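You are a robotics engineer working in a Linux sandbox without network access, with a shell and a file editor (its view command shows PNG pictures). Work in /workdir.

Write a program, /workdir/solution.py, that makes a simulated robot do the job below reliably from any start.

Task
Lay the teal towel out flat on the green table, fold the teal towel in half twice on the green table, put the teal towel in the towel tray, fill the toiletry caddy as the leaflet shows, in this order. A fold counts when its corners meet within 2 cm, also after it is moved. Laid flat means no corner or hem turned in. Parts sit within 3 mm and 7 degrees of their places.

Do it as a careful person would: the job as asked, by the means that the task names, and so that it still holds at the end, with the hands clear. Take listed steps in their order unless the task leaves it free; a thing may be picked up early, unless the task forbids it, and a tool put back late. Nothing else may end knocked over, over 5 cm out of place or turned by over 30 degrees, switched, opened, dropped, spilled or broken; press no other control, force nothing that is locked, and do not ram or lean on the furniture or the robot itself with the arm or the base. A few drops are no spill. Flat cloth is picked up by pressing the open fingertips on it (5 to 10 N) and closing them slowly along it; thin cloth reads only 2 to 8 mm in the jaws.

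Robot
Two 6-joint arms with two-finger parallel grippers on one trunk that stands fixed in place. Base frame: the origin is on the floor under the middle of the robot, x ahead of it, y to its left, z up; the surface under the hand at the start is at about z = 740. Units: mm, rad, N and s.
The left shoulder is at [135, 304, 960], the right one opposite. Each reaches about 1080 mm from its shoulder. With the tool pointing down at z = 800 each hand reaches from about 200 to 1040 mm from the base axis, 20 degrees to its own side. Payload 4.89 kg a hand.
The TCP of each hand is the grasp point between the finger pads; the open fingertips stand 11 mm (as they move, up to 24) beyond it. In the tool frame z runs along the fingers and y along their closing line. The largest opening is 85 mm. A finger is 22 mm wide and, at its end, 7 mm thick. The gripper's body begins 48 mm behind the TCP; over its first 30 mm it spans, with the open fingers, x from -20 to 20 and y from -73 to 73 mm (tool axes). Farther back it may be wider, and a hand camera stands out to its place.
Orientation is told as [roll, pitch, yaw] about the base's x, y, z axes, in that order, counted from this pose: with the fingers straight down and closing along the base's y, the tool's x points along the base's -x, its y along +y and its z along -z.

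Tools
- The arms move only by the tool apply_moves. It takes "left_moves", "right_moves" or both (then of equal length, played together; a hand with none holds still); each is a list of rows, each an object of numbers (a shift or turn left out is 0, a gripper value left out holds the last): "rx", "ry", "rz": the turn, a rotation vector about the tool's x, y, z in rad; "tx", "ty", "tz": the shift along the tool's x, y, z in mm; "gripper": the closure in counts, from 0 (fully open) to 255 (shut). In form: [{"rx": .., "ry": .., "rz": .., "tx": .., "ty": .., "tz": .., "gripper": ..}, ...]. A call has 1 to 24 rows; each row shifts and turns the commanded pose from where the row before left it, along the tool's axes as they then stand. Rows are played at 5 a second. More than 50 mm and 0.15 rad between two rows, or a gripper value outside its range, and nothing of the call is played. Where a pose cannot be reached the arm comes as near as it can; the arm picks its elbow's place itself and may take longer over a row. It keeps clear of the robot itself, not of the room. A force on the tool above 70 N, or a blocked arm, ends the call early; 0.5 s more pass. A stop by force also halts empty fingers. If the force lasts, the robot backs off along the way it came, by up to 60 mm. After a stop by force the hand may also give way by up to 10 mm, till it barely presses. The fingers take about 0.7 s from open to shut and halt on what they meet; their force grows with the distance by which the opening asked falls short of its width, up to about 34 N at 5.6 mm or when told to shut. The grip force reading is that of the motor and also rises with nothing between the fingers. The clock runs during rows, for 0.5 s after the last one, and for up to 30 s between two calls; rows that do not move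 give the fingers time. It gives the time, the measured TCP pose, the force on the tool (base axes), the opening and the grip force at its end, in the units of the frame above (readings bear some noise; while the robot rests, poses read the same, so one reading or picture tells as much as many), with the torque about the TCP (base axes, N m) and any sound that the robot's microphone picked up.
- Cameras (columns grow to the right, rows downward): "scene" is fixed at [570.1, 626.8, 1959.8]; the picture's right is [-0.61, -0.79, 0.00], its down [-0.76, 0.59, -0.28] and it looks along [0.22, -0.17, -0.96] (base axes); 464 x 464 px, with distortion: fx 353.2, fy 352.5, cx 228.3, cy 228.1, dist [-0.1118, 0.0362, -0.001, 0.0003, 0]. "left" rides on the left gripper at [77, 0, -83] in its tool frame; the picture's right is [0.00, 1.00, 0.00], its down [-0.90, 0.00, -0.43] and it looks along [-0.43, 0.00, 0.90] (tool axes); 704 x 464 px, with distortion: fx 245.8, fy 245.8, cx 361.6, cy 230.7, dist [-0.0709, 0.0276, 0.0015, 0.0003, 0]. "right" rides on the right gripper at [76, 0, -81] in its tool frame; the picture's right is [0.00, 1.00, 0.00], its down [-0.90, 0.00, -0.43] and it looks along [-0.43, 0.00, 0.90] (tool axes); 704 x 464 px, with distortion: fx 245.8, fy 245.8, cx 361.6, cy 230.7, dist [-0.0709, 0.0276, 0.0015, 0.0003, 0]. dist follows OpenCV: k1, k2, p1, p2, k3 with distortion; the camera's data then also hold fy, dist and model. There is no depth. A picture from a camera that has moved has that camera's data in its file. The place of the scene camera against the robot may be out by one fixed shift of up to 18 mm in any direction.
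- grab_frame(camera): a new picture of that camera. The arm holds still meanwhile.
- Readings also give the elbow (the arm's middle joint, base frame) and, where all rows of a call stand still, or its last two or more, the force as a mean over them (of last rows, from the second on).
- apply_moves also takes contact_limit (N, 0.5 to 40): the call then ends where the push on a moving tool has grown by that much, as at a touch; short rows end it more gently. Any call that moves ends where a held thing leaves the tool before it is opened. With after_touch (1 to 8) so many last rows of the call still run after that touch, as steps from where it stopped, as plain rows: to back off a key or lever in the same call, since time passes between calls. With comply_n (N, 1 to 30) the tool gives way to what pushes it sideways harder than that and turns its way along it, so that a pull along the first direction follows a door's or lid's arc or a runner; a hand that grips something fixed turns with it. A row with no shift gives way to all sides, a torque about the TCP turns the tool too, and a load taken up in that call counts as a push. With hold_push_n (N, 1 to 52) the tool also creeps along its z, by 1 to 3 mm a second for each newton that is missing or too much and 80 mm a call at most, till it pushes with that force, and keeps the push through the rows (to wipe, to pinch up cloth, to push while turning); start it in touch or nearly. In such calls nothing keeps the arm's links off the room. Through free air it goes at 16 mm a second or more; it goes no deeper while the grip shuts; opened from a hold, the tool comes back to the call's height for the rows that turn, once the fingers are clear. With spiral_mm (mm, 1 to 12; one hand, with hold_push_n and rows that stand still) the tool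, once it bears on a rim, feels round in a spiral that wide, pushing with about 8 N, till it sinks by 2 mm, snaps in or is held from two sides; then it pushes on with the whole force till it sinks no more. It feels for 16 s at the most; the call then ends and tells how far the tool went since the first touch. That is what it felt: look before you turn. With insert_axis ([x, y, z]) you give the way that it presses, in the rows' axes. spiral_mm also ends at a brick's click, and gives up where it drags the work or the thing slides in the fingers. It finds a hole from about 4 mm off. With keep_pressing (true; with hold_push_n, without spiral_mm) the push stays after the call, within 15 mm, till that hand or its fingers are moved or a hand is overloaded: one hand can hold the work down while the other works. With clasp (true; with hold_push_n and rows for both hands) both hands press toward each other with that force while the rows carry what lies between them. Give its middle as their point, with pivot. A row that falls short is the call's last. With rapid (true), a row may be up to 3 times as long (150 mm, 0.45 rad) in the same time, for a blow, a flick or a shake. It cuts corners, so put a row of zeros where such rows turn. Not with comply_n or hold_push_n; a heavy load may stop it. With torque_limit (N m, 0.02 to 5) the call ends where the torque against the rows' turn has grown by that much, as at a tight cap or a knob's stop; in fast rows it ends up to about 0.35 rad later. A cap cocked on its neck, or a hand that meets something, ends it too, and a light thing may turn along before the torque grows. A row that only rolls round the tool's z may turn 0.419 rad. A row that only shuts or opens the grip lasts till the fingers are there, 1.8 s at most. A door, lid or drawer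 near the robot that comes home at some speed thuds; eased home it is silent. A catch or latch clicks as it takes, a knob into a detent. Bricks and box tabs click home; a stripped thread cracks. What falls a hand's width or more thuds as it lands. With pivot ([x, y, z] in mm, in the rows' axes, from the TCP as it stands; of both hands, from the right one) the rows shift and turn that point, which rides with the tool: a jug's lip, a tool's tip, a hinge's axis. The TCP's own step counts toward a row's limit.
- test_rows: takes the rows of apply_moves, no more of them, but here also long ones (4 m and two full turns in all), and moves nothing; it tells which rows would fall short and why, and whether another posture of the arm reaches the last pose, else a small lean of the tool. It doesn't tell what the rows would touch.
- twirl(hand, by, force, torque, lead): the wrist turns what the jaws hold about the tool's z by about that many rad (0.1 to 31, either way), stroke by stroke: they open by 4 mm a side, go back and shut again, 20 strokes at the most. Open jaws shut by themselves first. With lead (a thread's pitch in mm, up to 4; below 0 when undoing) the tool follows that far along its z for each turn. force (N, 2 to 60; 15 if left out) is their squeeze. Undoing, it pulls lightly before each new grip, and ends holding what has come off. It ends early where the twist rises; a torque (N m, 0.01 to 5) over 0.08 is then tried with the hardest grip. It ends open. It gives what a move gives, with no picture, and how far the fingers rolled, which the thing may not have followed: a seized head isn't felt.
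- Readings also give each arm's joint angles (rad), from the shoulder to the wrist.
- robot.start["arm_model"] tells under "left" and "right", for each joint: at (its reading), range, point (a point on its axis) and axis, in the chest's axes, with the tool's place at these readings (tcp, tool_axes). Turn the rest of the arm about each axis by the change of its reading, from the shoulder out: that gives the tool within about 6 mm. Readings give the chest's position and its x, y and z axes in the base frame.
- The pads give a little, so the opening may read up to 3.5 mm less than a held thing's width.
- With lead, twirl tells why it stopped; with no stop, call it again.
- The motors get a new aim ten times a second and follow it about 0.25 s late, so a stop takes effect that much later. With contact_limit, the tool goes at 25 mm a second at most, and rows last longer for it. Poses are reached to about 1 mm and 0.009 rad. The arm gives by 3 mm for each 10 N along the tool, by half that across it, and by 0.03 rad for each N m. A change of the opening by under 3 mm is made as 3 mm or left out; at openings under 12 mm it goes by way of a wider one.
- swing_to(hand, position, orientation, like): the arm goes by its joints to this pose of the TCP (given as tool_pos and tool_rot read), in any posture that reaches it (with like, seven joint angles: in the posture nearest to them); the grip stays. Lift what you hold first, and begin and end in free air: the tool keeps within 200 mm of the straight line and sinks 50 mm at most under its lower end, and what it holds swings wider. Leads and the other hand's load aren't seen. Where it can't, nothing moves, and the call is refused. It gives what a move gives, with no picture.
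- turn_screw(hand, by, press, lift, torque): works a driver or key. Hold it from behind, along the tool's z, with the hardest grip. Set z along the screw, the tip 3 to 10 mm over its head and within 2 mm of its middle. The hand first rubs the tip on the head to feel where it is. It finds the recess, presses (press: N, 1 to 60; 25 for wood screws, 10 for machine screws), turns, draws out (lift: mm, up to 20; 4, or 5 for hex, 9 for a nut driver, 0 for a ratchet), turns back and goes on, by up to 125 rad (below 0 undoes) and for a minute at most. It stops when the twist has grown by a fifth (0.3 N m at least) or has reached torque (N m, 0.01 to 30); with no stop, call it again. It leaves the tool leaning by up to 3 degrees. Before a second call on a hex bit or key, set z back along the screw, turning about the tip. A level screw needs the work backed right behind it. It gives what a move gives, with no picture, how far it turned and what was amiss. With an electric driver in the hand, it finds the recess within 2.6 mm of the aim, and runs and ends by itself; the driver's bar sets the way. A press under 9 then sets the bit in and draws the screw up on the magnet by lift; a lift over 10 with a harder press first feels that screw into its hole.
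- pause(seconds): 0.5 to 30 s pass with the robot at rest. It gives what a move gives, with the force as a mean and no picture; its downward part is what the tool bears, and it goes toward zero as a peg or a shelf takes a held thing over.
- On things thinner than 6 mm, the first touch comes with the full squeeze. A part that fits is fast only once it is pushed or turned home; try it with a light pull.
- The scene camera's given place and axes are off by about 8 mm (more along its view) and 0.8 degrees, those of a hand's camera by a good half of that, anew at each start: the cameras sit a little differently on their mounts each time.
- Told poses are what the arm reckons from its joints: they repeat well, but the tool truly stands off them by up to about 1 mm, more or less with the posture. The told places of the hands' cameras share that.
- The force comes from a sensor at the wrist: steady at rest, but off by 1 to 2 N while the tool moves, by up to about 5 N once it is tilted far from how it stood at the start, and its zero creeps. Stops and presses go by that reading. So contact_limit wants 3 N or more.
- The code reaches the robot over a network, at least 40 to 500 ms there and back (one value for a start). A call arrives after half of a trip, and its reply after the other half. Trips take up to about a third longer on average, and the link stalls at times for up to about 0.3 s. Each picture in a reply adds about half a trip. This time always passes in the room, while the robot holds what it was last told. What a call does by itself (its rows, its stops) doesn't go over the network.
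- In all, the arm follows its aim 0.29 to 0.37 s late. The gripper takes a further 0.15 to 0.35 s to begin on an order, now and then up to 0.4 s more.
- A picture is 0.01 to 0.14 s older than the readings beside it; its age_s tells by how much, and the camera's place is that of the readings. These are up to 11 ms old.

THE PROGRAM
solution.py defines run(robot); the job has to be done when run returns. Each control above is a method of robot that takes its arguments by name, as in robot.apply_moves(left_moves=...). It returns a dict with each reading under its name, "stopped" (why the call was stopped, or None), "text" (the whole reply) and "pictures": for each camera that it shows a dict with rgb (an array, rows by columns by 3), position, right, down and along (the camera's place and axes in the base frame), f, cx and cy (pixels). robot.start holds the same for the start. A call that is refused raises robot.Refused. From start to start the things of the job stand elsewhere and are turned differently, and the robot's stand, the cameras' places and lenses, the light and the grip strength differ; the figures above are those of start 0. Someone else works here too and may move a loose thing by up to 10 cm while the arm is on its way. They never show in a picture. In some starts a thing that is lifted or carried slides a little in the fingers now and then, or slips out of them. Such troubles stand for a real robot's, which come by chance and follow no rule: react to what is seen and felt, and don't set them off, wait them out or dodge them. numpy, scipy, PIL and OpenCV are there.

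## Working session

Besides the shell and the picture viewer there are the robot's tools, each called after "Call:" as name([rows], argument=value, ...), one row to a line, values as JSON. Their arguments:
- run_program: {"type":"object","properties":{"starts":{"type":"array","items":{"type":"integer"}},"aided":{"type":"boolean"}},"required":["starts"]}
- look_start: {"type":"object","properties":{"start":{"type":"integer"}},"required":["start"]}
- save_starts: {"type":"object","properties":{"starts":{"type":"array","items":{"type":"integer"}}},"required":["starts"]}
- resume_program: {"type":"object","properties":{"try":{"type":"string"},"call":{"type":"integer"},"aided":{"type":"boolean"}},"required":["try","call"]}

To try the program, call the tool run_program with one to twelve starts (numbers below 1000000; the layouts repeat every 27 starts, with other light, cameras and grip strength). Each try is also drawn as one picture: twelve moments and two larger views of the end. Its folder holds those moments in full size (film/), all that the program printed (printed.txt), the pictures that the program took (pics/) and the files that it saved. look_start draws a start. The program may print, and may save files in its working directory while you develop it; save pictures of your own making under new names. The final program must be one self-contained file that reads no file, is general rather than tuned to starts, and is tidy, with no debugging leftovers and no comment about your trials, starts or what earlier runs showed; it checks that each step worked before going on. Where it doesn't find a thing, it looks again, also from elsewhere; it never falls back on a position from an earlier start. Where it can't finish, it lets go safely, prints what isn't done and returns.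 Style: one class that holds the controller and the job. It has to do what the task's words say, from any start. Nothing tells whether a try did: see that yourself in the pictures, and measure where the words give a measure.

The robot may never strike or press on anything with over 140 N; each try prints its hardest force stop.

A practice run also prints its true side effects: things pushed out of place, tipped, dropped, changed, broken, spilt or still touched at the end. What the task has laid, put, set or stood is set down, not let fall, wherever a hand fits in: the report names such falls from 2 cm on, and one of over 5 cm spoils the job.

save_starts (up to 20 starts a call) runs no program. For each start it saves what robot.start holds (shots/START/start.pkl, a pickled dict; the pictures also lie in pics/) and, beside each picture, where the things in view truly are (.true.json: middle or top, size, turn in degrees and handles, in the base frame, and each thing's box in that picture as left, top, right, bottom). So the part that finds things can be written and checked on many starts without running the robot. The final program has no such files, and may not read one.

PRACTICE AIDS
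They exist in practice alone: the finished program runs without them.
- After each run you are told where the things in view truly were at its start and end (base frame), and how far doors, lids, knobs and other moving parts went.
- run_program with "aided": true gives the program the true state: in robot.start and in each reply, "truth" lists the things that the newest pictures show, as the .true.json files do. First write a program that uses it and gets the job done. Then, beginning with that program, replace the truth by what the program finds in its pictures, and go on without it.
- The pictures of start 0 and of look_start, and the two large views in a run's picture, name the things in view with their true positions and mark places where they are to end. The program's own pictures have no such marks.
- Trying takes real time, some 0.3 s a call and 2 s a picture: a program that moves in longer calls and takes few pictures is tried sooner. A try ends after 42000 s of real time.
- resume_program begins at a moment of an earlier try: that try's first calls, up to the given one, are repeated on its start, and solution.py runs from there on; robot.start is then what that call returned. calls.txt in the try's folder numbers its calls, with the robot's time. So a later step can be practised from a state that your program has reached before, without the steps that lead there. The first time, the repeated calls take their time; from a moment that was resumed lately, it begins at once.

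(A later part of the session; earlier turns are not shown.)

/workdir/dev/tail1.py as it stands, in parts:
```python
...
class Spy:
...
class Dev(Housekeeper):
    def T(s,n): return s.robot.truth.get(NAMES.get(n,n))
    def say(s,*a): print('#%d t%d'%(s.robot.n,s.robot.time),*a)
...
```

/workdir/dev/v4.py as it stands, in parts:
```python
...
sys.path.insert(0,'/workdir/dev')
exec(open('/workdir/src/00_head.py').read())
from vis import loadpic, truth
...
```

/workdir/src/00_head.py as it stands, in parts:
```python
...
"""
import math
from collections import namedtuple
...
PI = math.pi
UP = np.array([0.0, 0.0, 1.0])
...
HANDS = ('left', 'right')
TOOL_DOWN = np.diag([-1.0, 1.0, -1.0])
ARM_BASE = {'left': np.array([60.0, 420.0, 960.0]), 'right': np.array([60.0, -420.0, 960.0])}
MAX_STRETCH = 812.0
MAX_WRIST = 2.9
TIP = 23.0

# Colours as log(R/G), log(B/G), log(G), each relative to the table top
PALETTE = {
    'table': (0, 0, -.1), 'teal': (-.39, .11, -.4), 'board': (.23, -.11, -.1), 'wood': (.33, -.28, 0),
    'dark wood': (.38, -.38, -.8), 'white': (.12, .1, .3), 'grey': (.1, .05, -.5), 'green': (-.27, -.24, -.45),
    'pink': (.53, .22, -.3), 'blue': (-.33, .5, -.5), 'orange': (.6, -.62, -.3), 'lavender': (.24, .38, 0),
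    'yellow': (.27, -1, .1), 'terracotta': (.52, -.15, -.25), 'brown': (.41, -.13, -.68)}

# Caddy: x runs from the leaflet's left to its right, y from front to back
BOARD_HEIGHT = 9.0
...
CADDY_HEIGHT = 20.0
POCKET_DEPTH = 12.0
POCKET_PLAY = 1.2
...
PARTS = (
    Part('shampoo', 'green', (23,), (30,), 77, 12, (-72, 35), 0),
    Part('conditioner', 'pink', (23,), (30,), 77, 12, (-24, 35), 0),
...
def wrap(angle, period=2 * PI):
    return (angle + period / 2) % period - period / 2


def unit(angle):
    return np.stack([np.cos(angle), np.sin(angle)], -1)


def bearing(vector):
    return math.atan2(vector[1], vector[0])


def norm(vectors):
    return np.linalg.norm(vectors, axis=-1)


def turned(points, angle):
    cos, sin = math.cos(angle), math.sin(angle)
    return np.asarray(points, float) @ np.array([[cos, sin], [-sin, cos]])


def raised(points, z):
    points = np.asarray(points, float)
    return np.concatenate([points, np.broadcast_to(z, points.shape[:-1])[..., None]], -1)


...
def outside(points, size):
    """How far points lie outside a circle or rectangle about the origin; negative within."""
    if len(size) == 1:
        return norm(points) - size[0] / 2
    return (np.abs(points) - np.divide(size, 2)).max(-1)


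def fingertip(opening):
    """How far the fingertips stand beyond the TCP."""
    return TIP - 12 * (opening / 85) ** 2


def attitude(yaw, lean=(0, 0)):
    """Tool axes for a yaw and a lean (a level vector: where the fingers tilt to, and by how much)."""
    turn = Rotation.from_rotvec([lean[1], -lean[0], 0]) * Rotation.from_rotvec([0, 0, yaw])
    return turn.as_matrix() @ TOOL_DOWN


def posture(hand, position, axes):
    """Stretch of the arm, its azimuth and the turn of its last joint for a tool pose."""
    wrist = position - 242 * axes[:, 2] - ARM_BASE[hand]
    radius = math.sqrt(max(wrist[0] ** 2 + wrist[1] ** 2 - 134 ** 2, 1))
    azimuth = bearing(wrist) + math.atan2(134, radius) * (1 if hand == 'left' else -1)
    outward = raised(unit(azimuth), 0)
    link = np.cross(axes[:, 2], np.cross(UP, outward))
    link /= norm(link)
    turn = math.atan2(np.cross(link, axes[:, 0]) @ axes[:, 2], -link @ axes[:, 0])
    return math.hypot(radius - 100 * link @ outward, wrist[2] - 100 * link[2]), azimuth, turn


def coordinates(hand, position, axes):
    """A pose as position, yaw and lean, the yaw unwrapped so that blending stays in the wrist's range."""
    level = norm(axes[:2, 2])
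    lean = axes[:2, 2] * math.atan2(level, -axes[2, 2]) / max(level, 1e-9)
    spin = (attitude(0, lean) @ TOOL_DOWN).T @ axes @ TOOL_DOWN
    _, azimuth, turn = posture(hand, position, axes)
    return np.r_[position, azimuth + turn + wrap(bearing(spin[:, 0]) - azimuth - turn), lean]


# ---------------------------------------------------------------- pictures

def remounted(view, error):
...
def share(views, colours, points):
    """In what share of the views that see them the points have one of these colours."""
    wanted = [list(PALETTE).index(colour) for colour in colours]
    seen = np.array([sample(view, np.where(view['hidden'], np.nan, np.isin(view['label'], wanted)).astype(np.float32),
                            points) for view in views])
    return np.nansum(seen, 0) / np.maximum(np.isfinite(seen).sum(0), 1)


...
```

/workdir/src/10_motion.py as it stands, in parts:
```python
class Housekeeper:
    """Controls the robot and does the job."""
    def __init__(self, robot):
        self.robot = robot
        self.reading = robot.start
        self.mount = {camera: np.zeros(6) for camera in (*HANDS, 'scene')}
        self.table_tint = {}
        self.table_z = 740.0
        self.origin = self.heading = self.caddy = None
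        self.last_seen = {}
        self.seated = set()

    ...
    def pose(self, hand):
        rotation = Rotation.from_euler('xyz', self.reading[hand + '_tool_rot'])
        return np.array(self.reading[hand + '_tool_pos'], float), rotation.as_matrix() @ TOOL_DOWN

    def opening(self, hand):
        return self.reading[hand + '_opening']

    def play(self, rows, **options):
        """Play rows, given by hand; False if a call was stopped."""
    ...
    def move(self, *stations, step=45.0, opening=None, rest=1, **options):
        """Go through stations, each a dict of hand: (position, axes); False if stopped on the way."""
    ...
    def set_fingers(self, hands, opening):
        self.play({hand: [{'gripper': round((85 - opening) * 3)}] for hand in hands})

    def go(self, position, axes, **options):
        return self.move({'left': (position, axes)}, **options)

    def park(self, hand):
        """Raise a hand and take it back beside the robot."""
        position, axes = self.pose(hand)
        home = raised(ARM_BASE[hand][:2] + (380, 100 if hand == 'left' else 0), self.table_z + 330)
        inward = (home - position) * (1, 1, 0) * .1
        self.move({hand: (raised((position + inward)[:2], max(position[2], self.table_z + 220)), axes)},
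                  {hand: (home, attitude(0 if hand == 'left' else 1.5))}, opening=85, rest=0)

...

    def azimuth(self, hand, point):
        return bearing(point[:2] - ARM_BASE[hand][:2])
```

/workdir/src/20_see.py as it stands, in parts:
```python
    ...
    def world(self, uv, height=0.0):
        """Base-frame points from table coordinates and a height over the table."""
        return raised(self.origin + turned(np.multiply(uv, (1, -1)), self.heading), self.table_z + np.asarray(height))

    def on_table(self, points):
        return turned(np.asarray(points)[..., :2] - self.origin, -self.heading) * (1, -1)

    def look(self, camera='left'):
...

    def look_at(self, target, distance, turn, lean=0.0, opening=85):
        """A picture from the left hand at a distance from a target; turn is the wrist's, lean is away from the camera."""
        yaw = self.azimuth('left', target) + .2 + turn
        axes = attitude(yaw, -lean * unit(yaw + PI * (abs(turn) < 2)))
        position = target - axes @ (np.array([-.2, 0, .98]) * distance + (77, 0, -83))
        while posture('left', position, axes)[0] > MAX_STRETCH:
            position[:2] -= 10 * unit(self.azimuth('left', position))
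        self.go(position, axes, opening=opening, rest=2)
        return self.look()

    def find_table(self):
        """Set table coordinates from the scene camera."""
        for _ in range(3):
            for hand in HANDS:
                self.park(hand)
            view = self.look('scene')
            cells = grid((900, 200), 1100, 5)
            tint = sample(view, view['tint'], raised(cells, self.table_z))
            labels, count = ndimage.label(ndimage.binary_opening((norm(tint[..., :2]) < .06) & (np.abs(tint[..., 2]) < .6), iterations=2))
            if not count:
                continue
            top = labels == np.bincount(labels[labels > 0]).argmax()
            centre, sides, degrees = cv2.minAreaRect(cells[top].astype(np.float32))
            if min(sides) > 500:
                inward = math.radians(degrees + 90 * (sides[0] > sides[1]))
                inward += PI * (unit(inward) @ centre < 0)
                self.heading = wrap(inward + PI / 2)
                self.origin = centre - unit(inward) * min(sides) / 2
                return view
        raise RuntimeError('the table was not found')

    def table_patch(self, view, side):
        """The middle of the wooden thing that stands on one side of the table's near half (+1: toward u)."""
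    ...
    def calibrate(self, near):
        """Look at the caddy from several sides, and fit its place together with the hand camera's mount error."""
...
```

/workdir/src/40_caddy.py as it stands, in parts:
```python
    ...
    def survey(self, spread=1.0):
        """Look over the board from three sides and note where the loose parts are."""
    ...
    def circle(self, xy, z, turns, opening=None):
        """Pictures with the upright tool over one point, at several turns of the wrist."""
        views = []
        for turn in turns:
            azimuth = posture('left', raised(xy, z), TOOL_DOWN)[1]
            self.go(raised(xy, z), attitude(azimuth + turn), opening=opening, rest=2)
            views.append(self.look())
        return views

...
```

View /tmp/m.png

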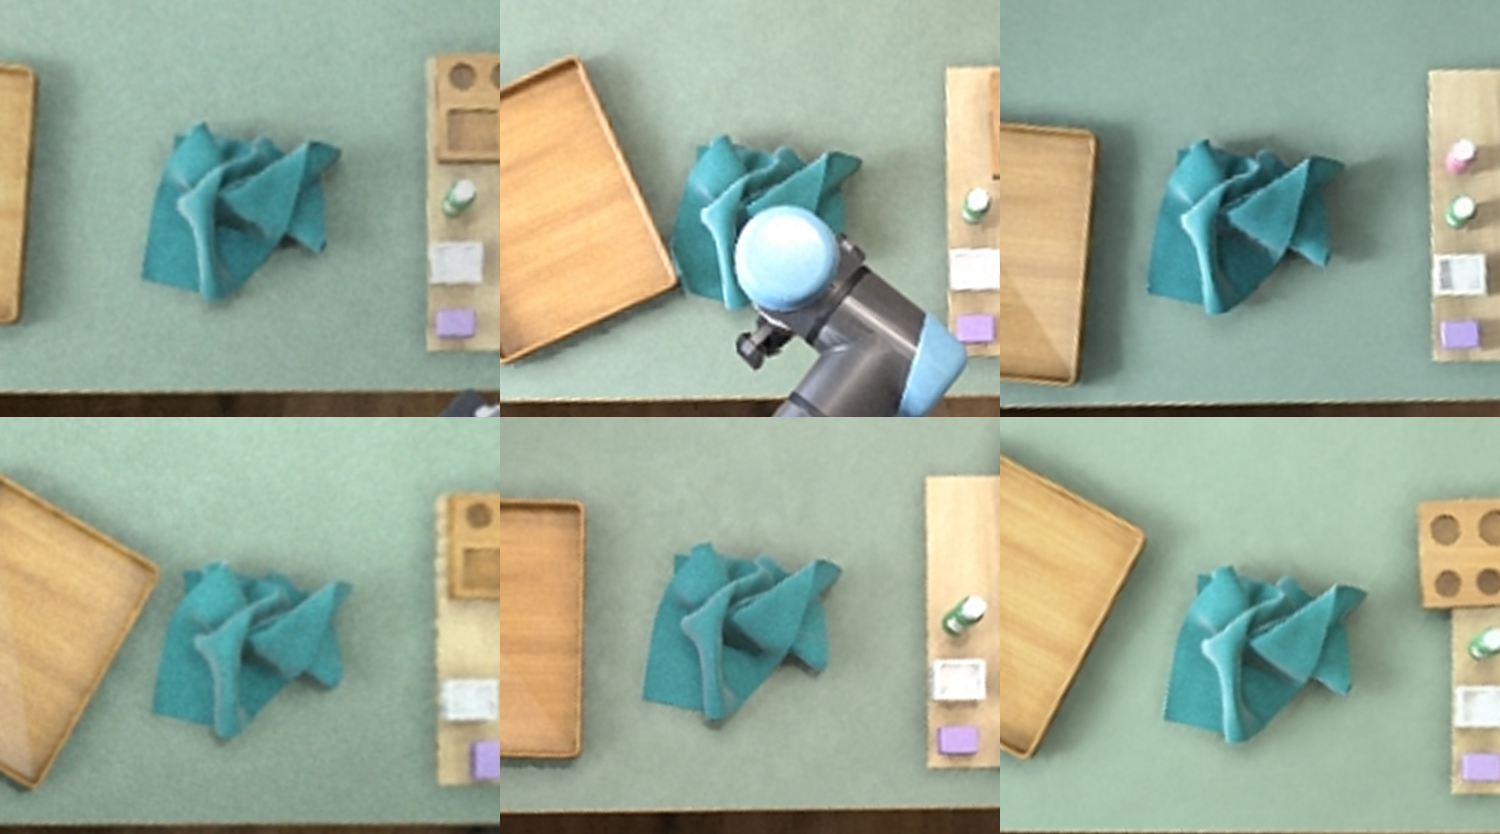

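```bash
cd /workdir; python3 - <<'E'
import re
p='src/00_head.py'; s=open(p).read()
s=s.replace("TIP = 23.0\n","TIP = 24.0\n")
s=s.replace("POCKET_DEPTH = 12.0","POCKET_DEPTH = 10.0").replace("(23,), (30,)","(22,), (30,)")
s=s.replace("    return TIP - 12 * (opening / 85) ** 2","    return np.interp(opening, (23, 44, 58, 85), (24.3, 22.4, 19.8, 11.4))")
s=s.replace("# Caddy: x runs","""# Towel and tray
TOWEL_WIDTH = 295.0
TOWEL_LENGTH = 410.0
LAYER = 5.0
TRAY_INSIDE = (228.0, 288.0)
TRAY_HEIGHT = 28.0
MAP = np.stack(np.meshgrid(np.arange(-360, 640, 1.5), np.arange(-90, 600, 1.5)), -1)

# inward: the direction that halves the corner; flaw: how far it is from a sharp right angle between straight edges
Corner = namedtuple('Corner', 'point inward flaw')
Shape = namedtuple('Shape', 'line corners area')

# Caddy: x runs""")
s=s.replace('''# ---------------------------------------------------------------- pictures
''','''def azimuth(hand, point):
    return bearing(point[:2] - ARM_BASE[hand][:2])


def distance(hand, point):
    return norm(point[..., :2] - ARM_BASE[hand][:2])


def aim(hand, tip, yaw, toward, lean=0.0):
    """The pose with the fingertips at a point that leans toward a bearing no more than it has to."""
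    for lean in np.arange(lean, max(lean + .01, 1.3), .02):
        axes = attitude(yaw, lean * unit(toward))
        position = tip - TIP * axes[:, 2]
        if posture(hand, position, axes)[0] < MAX_STRETCH:
            break
    return position, axes


def outward(hand, tip, lean=0.0, roll=0.0):
    """The pose that reaches farthest: leaning away from the arm's base, the camera on top unless rolled."""
    toward = azimuth(hand, tip) + (-.1 if hand == 'left' else .08)
    return aim(hand, tip, toward + PI + roll, toward, lean)


# ---------------------------------------------------------------- pictures
''')
s=s.replace("    _, azimuth, turn = posture(hand, position, axes)\n    return np.r_[position, azimuth + turn + wrap(bearing(spin[:, 0]) - azimuth - turn), lean]",
 "    yaw = sum(posture(hand, position, axes)[1:])\n    return np.r_[position, yaw + wrap(bearing(spin[:, 0]) - yaw), lean]")
s=s.replace("""    azimuth = bearing(wrist) + math.atan2(134, radius) * (1 if hand == 'left' else -1)
    outward = raised(unit(azimuth), 0)
    link = np.cross(axes[:, 2], np.cross(UP, outward))""","""    swing = bearing(wrist) + math.atan2(134, radius) * (1 if hand == 'left' else -1)
    ahead = raised(unit(swing), 0)
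    link = np.cross(axes[:, 2], np.cross(UP, ahead))""").replace("100 * link @ outward, wrist[2] - 100 * link[2]), azimuth, turn","100 * link @ ahead, wrist[2] - 100 * link[2]), swing, turn")
s=s.replace('"""Stretch of the arm, its azimuth and the turn of its last joint for a tool pose."""','"""Stretch of the arm, the bearing of its first joint and the turn of its last one for a tool pose."""')
s+='''

def largest(mask):
    labels, count = ndimage.label(mask)
    return labels == np.bincount(labels[mask]).argmax() if count else mask


def straight_line(points):
    """A point on the line through some points, its direction from the first to the last, and their scatter."""
    centre = points.mean(0)
    _, spread, axes = np.linalg.svd(points - centre, full_matrices=False)
    return centre, axes[0] * np.sign(axes[0] @ (points[-1] - points[0])), spread[1] / math.sqrt(len(points))


def trace(mask):
    """The outline, the convex corners and the area of the largest patch in a mask over MAP."""
    mask = largest(ndimage.binary_opening(mask))
    if mask.sum() < 1500:
        return None
    columns, rows = max(cv2.findContours(mask.astype(np.uint8), cv2.RETR_EXTERNAL, cv2.CHAIN_APPROX_NONE)[0], key=len)[:, 0].T
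    line = ndimage.gaussian_filter1d(MAP[rows, columns], 1, axis=0, mode='wrap')
    run = np.cumsum(norm(line - np.roll(line, 1, 0)))
    line = np.stack([np.interp(np.arange(0, run[-1], 2), run, axis, period=run[-1]) for axis in line.T], -1)
    before, after = line - np.roll(line, 9, 0), np.roll(line, -9, 0) - line
    bend = np.arctan2((turned(before, -PI / 2) * after).sum(1), (before * after).sum(1))
    corners = []
    for index in np.flatnonzero((bend > .8) & (bend == ndimage.maximum_filter1d(bend, 19, mode='wrap'))):
        (a, along_a, rough_a), (b, along_b, rough_b) = (
            straight_line(line[(index + side * np.arange(4, 24)) % len(line)]) for side in (-1, 1))
        point = a + along_a * np.linalg.lstsq(np.c_[along_a, -along_b], b - a, rcond=None)[0][0]
        blunt = norm(line - point).min()
        flaw = 12 * abs(along_a @ along_b) + 3 * (rough_a + rough_b) + blunt
        corners.append(Corner(point if blunt < 10 else line[index], unit(bearing(along_a + along_b)), flaw))
    return Shape(line, corners, cv2.contourArea(line.astype(np.float32)))
'''
open(p,'w').write(s)
for p in ('src/10_motion.py','src/20_see.py','src/40_caddy.py'):
    s=open(p).read()
    s=s.replace("self.azimuth(","azimuth(")
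    s=s.replace('''
    def azimuth(self, hand, point):
        return bearing(point[:2] - ARM_BASE[hand][:2])
''','')
    s=s.replace("            azimuth = posture('left', raised(xy, z), TOOL_DOWN)[1]\n            self.go(raised(xy, z), attitude(azimuth + turn)","            swing = posture('left', raised(xy, z), TOOL_DOWN)[1]\n            self.go(raised(xy, z), attitude(swing + turn)")
    s=s.replace("def look_at(self, target, distance, turn,","def look_at(self, target, span, turn,").replace("* distance + (77","* span + (77").replace("at a distance from a target","a span away from a target")
    s=s.replace("        self.origin = self.heading = self.caddy = None\n","        self.origin = self.heading = self.board = self.caddy = None\n        self.taken = np.zeros(MAP.shape[:2], bool)\n")
    s=s.replace("""            labels, count = ndimage.label(ndimage.binary_opening((norm(tint[..., :2]) < .06) & (np.abs(tint[..., 2]) < .6), iterations=2))
            if not count:
                continue
            top = labels == np.bincount(labels[labels > 0]).argmax()
""","""            top = largest(ndimage.binary_opening((norm(tint[..., :2]) < .06) & (np.abs(tint[..., 2]) < .6), iterations=2))
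            if not top.any():
                continue
""")
    open(p,'w').write(s)
E
cat > src/30_towel.py <<'E'

    # ------------------------------------------------------------ seeing the towel

    def overview(self, centre, span=420, spread=70):
        """Two pictures from above a point of the table, their long side across the table."""
        views = []
        for side in (-1, 1):
            target = self.world(centre + np.array([side * spread, 0]))
            turn = wrap(self.heading - azimuth('left', target) - .2)
            if posture('left', *self.pose('left'))[2] < turn - PI / 2 and turn > .4:
                turn -= PI
            views.append(self.look_at(target, span, turn))
        return views

    def find_edge(self):
        """Set the table's near edge exactly, from the left hand's camera."""
        for centre in ((0, 130), (0, 60), (0, 220)):
            views = self.overview(np.array(centre), 330)
            top = largest(ndimage.binary_opening(share(views, ('table', 'teal'), self.world(MAP)) > .5, iterations=2))
            edge = MAP[top.argmax(0), np.arange(MAP.shape[1])]
            edge = edge[(np.abs(edge[:, 0]) < 200) & (np.abs(edge[:, 1]) < 80)]
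            if len(edge) > 150:
                du, dv, u, v = cv2.fitLine(edge.astype(np.float32), cv2.DIST_HUBER, 0, .01, .01).ravel()
                self.origin, self.heading = self.world((0, v - u * dv / du - .7))[:2], self.heading - math.atan(dv / du)
                return
        raise RuntimeError("the table's edge was not found")

    def see_towel(self, centre=(-20, 230), span=420, layers=1):
        """The towel's shape; also notes what else takes up room on the table."""
        self.withdraw()
        for offset in ((0, 0), (0, -60), (260, 0), (-160, 0)):
            views = self.overview(np.add(centre, offset), span)
            bare, teal = (share(views, colours, self.world(MAP, layers * LAYER - 2)) for colours in (('table', 'grey'), ('teal',)))
            other = share(views, set(PALETTE) - {'table', 'grey', 'teal'}, self.world(MAP))
            self.taken = ndimage.binary_opening((self.taken & (bare < .4)) | (other > .6), iterations=2) & (MAP[..., 1] > 8)
            shape = trace(teal > .55)
            if shape:
                return shape
        raise RuntimeError('the towel was not found')

    def corner_near(self, views, point, within, layers=1):
        """The towel's corner that lies next to a point."""
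        shape = trace(share(views, ['teal'], self.world(MAP, layers * LAYER - 2)) > .55)
        corners = [corner for corner in (shape.corners if shape else []) if norm(corner.point - point) < within]
        if not corners:
            raise RuntimeError('a corner of the towel is not where it should be')
        return min(corners, key=lambda corner: corner.flaw + norm(corner.point - point) / 6), shape

    @staticmethod
    def rectangle(shape):
        """The shape's corners nearest to those of the box around it: near and far toward -u, near and far toward u."""
        box = cv2.boxPoints(cv2.minAreaRect(shape.line.astype(np.float32)))
        box = [box[(box @ way).argmax()] for way in ((-1, -1), (-1, 1), (1, -1), (1, 1))]
        return [min(shape.corners + [Corner(point, None, 99)], key=lambda corner: norm(corner.point - point) + 40 * (corner.flaw == 99))
                for point in box]

    def is_flat(self, shape):
        a, b, c, d = corners = self.rectangle(shape)
        sides = np.array([norm(one.point - other.point) for one, other in ((a, c), (b, d), (a, b), (c, d))])
        return (max(corner.flaw for corner in corners) < 11 and shape.area > .965 * TOWEL_WIDTH * TOWEL_LENGTH
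                and np.abs(sides - np.repeat([TOWEL_WIDTH, TOWEL_LENGTH], 2)).max() < 14 and shape.line[:, 1].min() > 4)

    # ------------------------------------------------------------ room on the table

    def room(self, points):
        """The distance from points of the table to the nearest thing on it other than the towel."""
        free = ndimage.distance_transform_edt(~self.taken) - ndimage.distance_transform_edt(self.taken)
        return 1.5 * ndimage.map_coordinates(free, np.moveaxis((points - MAP[0, 0])[..., ::-1] / 1.5, -1, 0), order=1, mode='nearest')

    def choose_spot(self, size, nearest, farthest, merit):
        """Where the near corner toward -u of a cloth of some size should lie, by free room and a further merit."""
        spots = np.stack(np.meshgrid(np.arange(-280, -60, 2.0), np.arange(nearest, farthest, 4.0)), -1).reshape(-1, 2)
        rim = np.concatenate([np.linspace(a, b, 50) for a, b in (((0, 0), (0, 1)), ((1, 0), (1, 1)), ((0, 1), (1, 1)))]) * size
        return spots[(np.minimum(self.room(spots[:, None] + rim).min(1), 22) + merit(spots)).argmax()]

    def strain(self, hand, points, easy):
        """How far points of the table lie beyond a distance from an arm's base."""
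        return np.maximum(distance(hand, self.world(points)) - easy, 0)

    def flat_spot(self):
        return self.choose_spot((TOWEL_WIDTH, TOWEL_LENGTH + 20), 22, 60, lambda spots: (
            -(self.strain('right', spots + (14, 0), 1010) / 20) ** 2 - (self.strain('left', spots + (275, 393), 1030) / 20) ** 2
            + spots[:, 1] / 30))

    # ------------------------------------------------------------ handling cloth

    def tip(self, hand):
        """A hand's fingertips as u, v and height over the table."""
        position, axes = self.pose(hand)
        tip = position + TIP * axes[:, 2]
        return np.r_[self.on_table(tip), tip[2] - self.table_z]

    def has_cloth(self, hand):
        return 1.2 < self.opening(hand) < 20

    def withdraw(self):
        """Take the empty right hand out of the way."""
        u, v, height = self.tip('right')
        if u > -330 and not self.has_cloth('right'):
            self.move({'right': outward('right', self.world((u - 20, v), max(height, 170)), .3)},
                      {'right': outward('right', self.world((-400, 250), 280), .5)}, rest=0)

    def carry(self, *stations, **options):
        if not self.move(*stations, **options) or not all(map(self.has_cloth, stations[0])):
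            raise RuntimeError('the towel slipped from the fingers')

    def pinch(self, poses, opening=35):
        """Pinch up cloth at poses, given by hand, whose fingertips are on the table."""
        def lifted(height):
            return {hand: (position + (height + 11 * norm(axes[:2, 2])) * UP, axes) for hand, (position, axes) in poses.items()}

        self.move(lifted(130), opening=opening, rest=0)
        self.move(lifted(30), step=30)
        for hand in poses:
            self.move({hand: lifted(-6)[hand]}, step=5, contact_limit=4, rest=0)
        closing = [{'gripper': round(count)} for count in (*np.linspace((85 - opening) * 3, 210, 5), 255)]
        self.play({hand: closing + [{}] * 3 for hand in poses}, hold_push_n=7)
        if not all(map(self.has_cloth, poses)):
            raise RuntimeError('the fingers did not catch the towel')

    def let_go(self, hands, opening=45):
        self.set_fingers(hands, opening)
        self.shift(hands, 90 * UP, step=25, rest=0)

    def abreast(self, u, v, height, width, lean=.3):
        """Both hands side by side, the right one at u, each in the pose that reaches farthest."""
        return {'right': outward('right', self.world((u, v), height), lean),
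                'left': outward('left', self.world((u + width, v), height))}

    def put_down(self):
        """Lay what the hands hold along the free lane, its loose end away from the robot, and let go."""
        hands = [hand for hand in HANDS if self.has_cloth(hand)]
        for hand in set(HANDS) - set(hands):
            self.set_fingers([hand], 45)
            self.shift([hand], max(150 - self.tip(hand)[2], 0) * UP, rest=0)
        if 'left' not in hands:
            self.park('left')
        self.withdraw()
        if not hands:
            return
        height = max(self.tip(hand)[2] for hand in hands)
        if height > 60:
            column = self.flat_spot()[0] + (40 if 'right' in hands else 150)
            width = min(norm(self.tip('left') - self.tip('right')), 230) * (len(hands) - 1)
            path = [self.abreast(column, *station, width) for station in ((330, max(height, 200)), (330, min(height, 470)), (-40, 25))]
            self.move(*({hand: station[hand] for hand in hands} for station in path), step=30)
        self.let_go(hands)

    # ------------------------------------------------------------ laying the towel flat

    def lay_flat(self):
        """Work on the towel till it lies flat; gives its shape."""
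        lays, tail_first = 0, False
        for _ in range(14):
            shape = self.see_towel()
            if self.is_flat(shape):
                return shape
            end = self.free_end(shape) if lays < 3 else None
            try:
                if end:
                    lays += 1
                    self.pinch({hand: outward(hand, self.world(corner.point + 18 * corner.inward)) for hand, corner in end.items()})
                    self.spread(far_end=end['left'].inward[1] < 0)
                else:
                    lays, tail_first = 0, not self.open_out(shape, tail_first)
            except RuntimeError as mishap:
                print(mishap)
                self.put_down()
        raise RuntimeError('the towel could not be laid flat')

    def free_end(self, shape):
        """Two corners of a short edge that the hands can take, by hand; the far end if there is a choice."""
        ends = []
        for right, left in itertools.permutations(shape.corners, 2):
            edge, inward = left.point - right.point, left.inward + right.inward
            if (shape.area > .55 * TOWEL_WIDTH * TOWEL_LENGTH and -35 < norm(edge) - TOWEL_WIDTH < 15 and edge[0] > .8 * norm(edge)
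                    and max(left.flaw, right.flaw) < 16 and norm(inward) > 1 and min(left.point[1], right.point[1]) > 15
                    and not self.strain('right', right.point, 1055) and not self.strain('left', left.point, 1085)):
                ends.append((left.flaw + right.flaw + 6 * inward[1], len(ends), {'left': left, 'right': right}))
        return min(ends)[2] if ends else None

    def spread(self, far_end):
        """Hang the towel from both hands, pull its top edge straight and draw it out over the table."""
        edge, near = self.flat_spot()
        u, (right, left) = edge + 13, (self.tip('right'), self.tip('left'))
        width = min(norm(left - right), 235)
        lifted = {hand: outward(hand, self.world(tip[:2] * .9 + other[:2] * .1, 110))
                  for hand, tip, other in (('left', left, right), ('right', right, left))}
        if far_end:
            hang = (-35, 360)
            self.carry(lifted, self.abreast(u, right[1] - 190, 310, width), self.abreast(u, *hang, width), step=35)
            path = ((-35, 260), (15, 160), (165, 70), (near + 350, 45), (near + 393, 7))
        else:
            hang = (325, 440)
            self.carry(lifted, self.abreast(u, *hang, width), step=30, rest=3)
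            path = ((330, 405), (290, 350), (15, 70), (-50, 45))
        self.move({'left': self.abreast(u, *hang, 285)['left']}, step=5, contact_limit=4)
        width = self.tip('left')[0] - u - 5
        self.carry(*(self.abreast(u, *station, width) for station in path), step=30, rest=2)
        self.let_go(HANDS, 35)

    def open_out(self, shape, tail_first):
        """Find a short edge by way of a diagonal, and lay the towel out from it.

        The lowest point of a hanging towel is a corner. With two opposite corners held apart, the other two
        hang free and can be laid on the table. False if the towel did not hang by a corner and was put back.
        """
        centre = shape.line.mean(0)
        spots = [(corner.point + 16 * corner.inward, -corner.point[1] / 3 if tail_first else corner.flaw) for corner in shape.corners]
        spots = [spot for spot in spots if self.room(spot[0]) > 26 and spot[0][1] > 20 and not self.strain('left', spot[0], 1060)]
        self.pinch({'left': outward('left', self.world(min(spots, key=lambda spot: spot[1])[0] if spots else centre))})
        u = self.flat_spot()[0] + 20
        hang = np.array([u + 110.0, 200])
        hang[0] -= self.strain('right', hang, 1040)
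        self.carry(*({'left': outward('left', self.world(*station))}
                     for station in ((self.tip('left')[:2], 110), ((centre + hang) / 2, 380), (hang, 520), (hang, 640))), step=35)
        if not self.take_tail(hang):
            self.put_down()
            return False
        along, across, end = unit(-.35), unit(PI / 2 - .35), np.array([u, 370])
        width = norm(self.tip('left') - self.tip('right')) - 8

        def held(back, height):
            return {hand: outward(hand, self.world(end - back * across + offset * along, height), lean)
                    for hand, offset, lean in (('right', 0, .8), ('left', width, 0))}

        self.carry(held(270, 350), step=30, rest=6)
        self.carry(held(270, 290), held(210, 230), held(70, 115), held(0, 55), step=25)
        self.let_go(['left'])
        expected = end + 150 * along - 215 * across
        corner, _ = self.corner_near(self.overview(expected + (40, -20), 300, 40), expected, 90)
        self.pinch({'left': outward('left', self.world(corner.point + 18 * corner.inward))})
        self.spread(far_end=False)
        return True

    def take_tail(self, hang):
        """With the right hand, take the lowest corner of the towel that hangs from the left; False if it hangs too short."""
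        ahead = raised(unit(azimuth('right', self.world(hang))), 0)
        aside = np.cross(UP, ahead)
        for _ in range(3):
            self.move({'right': outward('right', self.world(hang, 190) - 160 * ahead, 1.3)}, opening=85, rest=8)
            sideways, heights = np.meshgrid(np.arange(-120, 121, 2), np.arange(90, 330, 2))
            points = self.world(hang, heights) + sideways[..., None] * aside
            cloth = largest(ndimage.binary_opening(share([self.look('right')], ['teal'], points) > .5))
            if not cloth.any() or self.tip('left')[2] - heights[cloth].min() < 455:
                return False
            tail = points[cloth & (heights < heights[cloth].min() + 25)].mean(0)
            tail[2] = self.table_z + heights[cloth].min() + 22
            self.move({'right': outward('right', tail - 70 * ahead + 10 * UP, 1.2)},
                      {'right': outward('right', tail + 20 * ahead, 1.2)}, step=20)
            self.set_fingers(['right'], 0)
            if self.has_cloth('right'):
                return True
        return False

    # ------------------------------------------------------------ folding

    def square(self, right, left, height, back=0.0, lean=.2):
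        """Both hands at two points, closing across the table, or turned back from that by an angle."""
        tip = self.world(left, height)
        return {'right': outward('right', self.world(right, height), lean, back * .94),
                'left': aim('left', tip, self.heading + PI + back, azimuth('left', tip))}

    def fold_over(self, expected, inset, width, layers, start, reach, end_height):
        """The towel's lower edge lies on the table: bring the held edge back over it in an arc, and let go."""
        corner, shape = self.corner_near([self.look()], expected, 60, layers)
        along = turned(corner.inward, PI / 4)
        offsets = (shape.line - corner.point) @ np.c_[along, turned(along, -PI / 2)]
        edge = shape.line[(offsets[:, 0] > 10) & (offsets[:, 0] < width) & (np.abs(offsets[:, 1]) < 20)]
        along = straight_line(edge[edge[:, 0].argsort()[::-1]])[1]
        left = corner.point + inset * along
        extra = end_height - 24
        arc = ((-15, reach - 10 + extra / 2), (.35 * reach, .88 * reach + extra / 2), (.68 * reach, .63 * reach + .7 * extra),
               (.865 * reach, .3 * reach + .55 * end_height), (.96 * reach, end_height))
        self.carry(*(self.square(left + width * along + shift, left + shift, height)
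                     for shift, height in (((start - back) * turned(along, -PI / 2), height) for back, height in arc)), step=20, rest=2)
        self.let_go(HANDS)
        return corner.point

    def fold_spot(self):
        """Where to make the first fold, so that the hands have room to take its side edge for the second."""
        tall = np.array([self.on_table(pose) for pose, _ in self.last_seen.values() if pose[2] > self.table_z + 45] + [(0, 1e4)])

        def merit(spots):
            hands = spots[:, None, None] + [[(-20, 17)], [(-20, 172)]]
            gaps = outside(tall - hands, (110, 70)).min((1, 2)) - 15
            return (2 * np.minimum(gaps, 12) - 2 * self.strain('right', spots + (12, 172), 968)
                    - self.strain('left', spots + (280, 250), 1000) / 3 - np.abs(spots[:, 1] - 100) / 100)

        return self.choose_spot((TOWEL_WIDTH + 6, 235), 30, 300, merit)

    def fold_across(self, shape):
        """First fold: take the near corners, lay the far edge down near the robot and bring them back onto it."""
        a, _, c, _ = (corner.point for corner in self.rectangle(shape))
        along = unit(bearing(c - a))
        right, left = a + turned((16, 10), bearing(along)), c + turned((-16, 10), bearing(along))
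        width = norm(left - right) - 1
        edge, near = self.fold_spot()
        self.pinch(self.square(right, left, 0, lean=0))

        def held(v, height):
            return self.square((edge + 16, near + v), (edge + 16 + width, near + v), height, lean=.3)

        self.carry(self.square(right + (0, 30), left + (0, 30), 80), held(48, 307), held(-2, 402), step=35, rest=4)
        self.carry(held(18, 377), held(68, 347), held(249, 169), step=25, rest=2)
        return self.fold_over((edge + TOWEL_WIDTH, near), 10, width, 1, 196, 169, 24)

    def fold_along(self, shape):
        """Second fold: take the side edge, turn the towel in the air, draw it over the table's edge and fold it."""
        a, b, _, _ = (corner.point for corner in self.rectangle(shape))
        slant = bearing(b - a) - PI / 2
        left, right = a + turned((12, 17), slant), a + turned((12, 172), slant)
        width = norm(left - right) - 2
        u = self.choose_spot((210, 170), 30, 31, lambda spots: -self.strain('right', spots + (33, -35), 1040) / 3 + spots[:, 0] / 50)[0] + 33
        self.pinch({'right': outward('right', self.world(right, 6), .22, PI / 2 - .1),
                    'left': aim('left', self.world(left, 6), self.heading + 1.5 * PI, self.heading, .22)}, 40)
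        if min(map(self.opening, HANDS)) < 6:
            raise RuntimeError('the fingers caught only one layer')

        def held(at, height, back=0.0):
            return self.square(at, at + width * unit(-back), height, back, .3)

        clear = right[0] + 75 - self.strain('right', right + (75, 0), 1045)
        self.carry(held(right + (30, 0), 70, PI / 2), step=20, rest=0)
        self.carry(held((clear, right[1] - 30), 200, .45 * PI), held((clear, right[1] / 2 + 30), 305, .3 * PI),
                   held((u, -35), 295), step=30, rest=4)
        self.carry(*(held((u, v), height) for v, height in ((-35, 220), (45, 210), (115, 190), (255, 115))), step=22, rest=2)
        return self.fold_over((u + width + 17, 33), 17, width, 2, 149, 112, 36)

    # ------------------------------------------------------------ into the tray

    def find_tray(self):
        """The tray's middle and its turn, counted so that its short side runs about along u."""
        for centre in ((300, 210), (380, 210), (300, 120), (300, 320)):
            views = self.overview(np.array(centre), 380)
            wood = [share(views, ('board', 'wood', 'dark wood', 'orange', 'brown', 'terracotta', 'white'), self.world(MAP, height)) > .5
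                    for height in (0, TRAY_HEIGHT)]
            patch = largest(ndimage.binary_opening(wood[0] & wood[1] & (MAP[..., 0] > 0) & (MAP[..., 1] > 4), iterations=3))
            if patch.any():
                middle, sides, degrees = cv2.minAreaRect(MAP[patch].astype(np.float32))
                if norm(np.sort(sides) - TRAY_INSIDE - 12) < 20:
                    return np.array(middle), wrap(math.radians(degrees + 90 * (sides[0] > sides[1])), PI)
        raise RuntimeError('the towel tray was not found')

    def sideways(self, point, height, direction, lean):
        """The left hand pointing along a direction of the table, one finger under the other."""
        axes = attitude(self.heading - direction + PI / 2, lean * unit(self.heading - direction))
        return {'left': (self.world(point, height) - TIP * axes[:, 2], axes)}

    def slide_out(self, corner):
        """Slide the folded towel till its loose corners stand out over the table's edge."""
        def pressing(height):
            tip = self.world(corner + (-95, 60), height)
            return {'left': aim('left', tip, self.heading + PI, 0)}

        self.move(pressing(90), opening=35, rest=0)
        self.move(pressing(34), step=25)
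        self.move(pressing(0), step=4, contact_limit=3.5, rest=0)
        self.shift(['left'], self.world((0, -42)) - self.world((0, corner[1])), step=12, hold_push_n=3, rest=2)
        self.shift(['left'], 90 * UP, step=25, rest=0)

    def put_in_tray(self, shape):
        """Clamp the folded towel by its loose corners and lay it into the tray."""
        middle, turn = self.find_tray()
        corner = self.rectangle(shape)[2].point
        self.slide_out(corner)
        corner = self.corner_near(self.overview(corner * (1, 0) + (-40, 0), 240, 30), (corner[0], -42), 50, 3)[0].point
        direction = math.radians(142)
        way, grip = unit(direction), np.array([corner[0] - 40, -13])
        self.move(self.sideways(grip - 60 * way, 140, direction, 1.2), self.sideways(grip - 80 * way, 13, direction, 1.2), opening=85)
        self.move(self.sideways(grip, 11, direction, 1.2), step=15)
        self.set_fingers(['left'], 0)
        self.carry(*(self.sideways(grip + ahead * way, height, direction, 1.2) for ahead, height in ((15, 70), (70, 160), (90, 245))), step=20)
        direction = turn + math.radians(47)
        way = unit(direction)
        grip = middle + turned((-98, -124), turn) + 45 * way
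        self.carry(self.sideways(grip + 140 * way, 235, direction - .23, 1.25), step=30, rest=4)
        self.carry(*(self.sideways(grip + ahead * way, height, direction - aside, lean) for ahead, height, aside, lean in (
            (140, 175, .23, 1.25), (85, 120, 0, 1.15), (35, 65, 0, 1.05), (0, 46, 0, 1.0))), step=10, rest=2)
        self.set_fingers(['left'], 28)
        self.move(self.sideways(grip - 55 * way, 55, direction, 1.0), self.sideways(grip - 70 * way, 140, direction, .8), step=12)
        return middle, turn
E
sed -i 's/^import math$/import itertools\nimport math/' src/00_head.py
cat > dev/tail2.py <<'E'
def fmt(a): return '('+','.join('%d'%round(x) for x in np.ravel(a))+')'
class DevT(Dev):
    def tw(s,tag):
        t=s.T('teal towel')
        if not t: return s.say(tag)
        K=np.array(t['own_corners']); Q=np.c_[s.on_table(K),K[:,2]-740]
        s.say(tag,' '.join(fmt(q) for q in Q),'open',t['lies_open'],'top',int(t['top_z']-740))
        return Q
    def see_towel(s,*a,**k):
        r=super().see_towel(*a,**k); s.tw('SEE'); print('      area %.3f'%(r.area/295/410),' '.join(fmt(c.point)+'f%.0f'%c.flaw for c in r.corners)); return r
    def corner_near(s,views,point,*a):
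        try: r=super().corner_near(views,point,*a)
        finally: s.tw('NEAR '+fmt(point))
        print('      found',r[0].point,'f%.0f'%r[0].flaw); return r
    def pinch(s,poses,*a):
        try: super().pinch(poses,*a)
        finally: s.say('pinch',*[h[0]+fmt(s.tip(h))+' o%.1f'%s.opening(h) for h in poses])
    def carry(s,*st,**k):
        try: super().carry(*st,**k)
        finally:
            e={h:s.pose(h)[0]-st[-1][h][0] for h in st[-1]}
            s.tw(' carry '+' '.join(h[0]+fmt(s.tip(h))+(' OFF'+fmt(e[h]) if norm(e[h])>6 else '')+(' F%d'%norm(s.reading[h+'_force']) if norm(s.reading[h+'_force'])>6 else '') for h in st[0])+' |')
    def take_tail(s,hang):
        r=super().take_tail(hang); s.tw('tail %s %s o%.1f |'%(r,fmt(s.tip('right')),s.opening('right'))); return r
    def let_go(s,*a):
        super().let_go(*a); s.tw(' letgo')
    def flat_spot(s):
        r=super().flat_spot(); s.say('  flatspot',r); return r
    def fold_spot(s):
        r=super().fold_spot(); s.say('  foldspot',r); return r
    def find_tray(s):
        r=super().find_tray(); t=s.T('towel tray inside'); s.say('tray',r[0],'%.1f'%math.degrees(r[1]),t and (s.on_table(np.array(t['top'])),wrap(math.degrees(s.heading)-t['yaw'],180))); return r
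    def gap(s,tag,pairs):
        Q=s.tw(tag)
        if Q is None: return
        if pairs==1:
            m=min(([(0,1),(3,2)],[(0,3),(1,2)]),key=lambda m:sum(norm(Q[i,:2]-Q[j,:2]) for i,j in m))
            out=sorted((Q[i,0],(Q[i]-Q[j])[:2]*np.sign(Q[i,2]-Q[j,2])) for i,j in m)
            print('RESULT',tag,'top-bottom',[o[1].round() .tolist() for o in out])
        else:
            Q=Q[Q[:,2].argsort()]; print('RESULT',tag,'max %.0f'%max(norm(a[:2]-b[:2]) for a in Q for b in Q),' '.join(fmt(q-Q[0]) for q in Q[1:]))
    def setup(k):
        v=k.find_table(); k.board=k.table_patch(v,-1); k.calibrate(k.board); k.find_edge()
        t=k.T('green table'); k.say('table',k.on_table(np.array(t['top'])),'%.2f'%math.degrees(k.heading),'z %.1f'%k.table_z)
        k.survey(); k.say('parts',len(k.last_seen))
E
cat > dev/r2.py <<'E'
def run(robot):
    k=DevT(Spy(robot)); k.setup()
    try:
        s=k.lay_flat(); print('RESULT flat')
        b=k.fold_across(s); s=k.see_towel(b+(-147,100),330,2); k.gap('fold1',1)
        b=k.fold_along(s); s=k.see_towel(b+(-100,70),260,4); k.gap('fold2',2)
        m,t=k.put_in_tray(s); s=k.see_towel(m,300,5); k.gap('tray',2)
    except RuntimeError as e: print('FAILED',e)
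E
cat > dev/build.sh <<'E'
#!/bin/bash
cd /workdir; cat src/[0-8]*.py dev/tail1.py dev/tail2.py dev/$1.py > solution.py; python3 -m py_compile solution.py; python3 -m pyflakes solution.py 2>/dev/null
E
dev/build.sh r2; python3 - <<'E'
import sys; sys.path.insert(0,'/workdir')
from solution import *
m=outside(turned(MAP-(0,200),.2),(295,410))<0
s=trace(m); print(s.area/295/410,[(c.point,c.inward,round(c.flaw,1)) for c in s.corners])
print([c.point for c in Housekeeper.rectangle(s)], Housekeeper.is_flat(Housekeeper,s))
c=Housekeeper.rectangle(s)[2]; al=turned(c.inward,PI/4); print(al, turned(al,-PI/2))
E
```

```text
0.9913601297880764 [(array([-184.4,   28.9]), array([0.8, 0.6]), np.float64(2.4)), (array([-103.4,  429.3]), array([ 0.6, -0.8]), np.float64(2.7)), (array([184.3, 371.2]), array([-0.8, -0.6]), np.float64(1.8)), (array([103.3, -29.3]), array([-0.6,  0.8]), np.float64(2.8))]
[array([-184.4,   28.9]), array([-103.4,  429.3]), array([103.3, -29.3]), array([184.3, 371.2])] False
[-1.   0.2] [0.2 1. ]
```

```bash
cd /workdir; ls src; dev/build.sh r2; wc -l solution.py; tail -9 solution.py
```

```text
00_head.py
10_motion.py
20_see.py
30_towel.py
40_caddy.py
1174 solution.py
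        k.survey(); k.say('parts',len(k.last_seen))
def run(robot):
    k=DevT(Spy(robot)); k.setup()
    try:
        s=k.lay_flat(); print('RESULT flat')
        b=k.fold_across(s); s=k.see_towel(b+(-147,100),330,2); k.gap('fold1',1)
        b=k.fold_along(s); s=k.see_towel(b+(-100,70),260,4); k.gap('fold2',2)
        m,t=k.put_in_tray(s); s=k.see_towel(m,300,5); k.gap('tray',2)
    except RuntimeError as e: print('FAILED',e)
```

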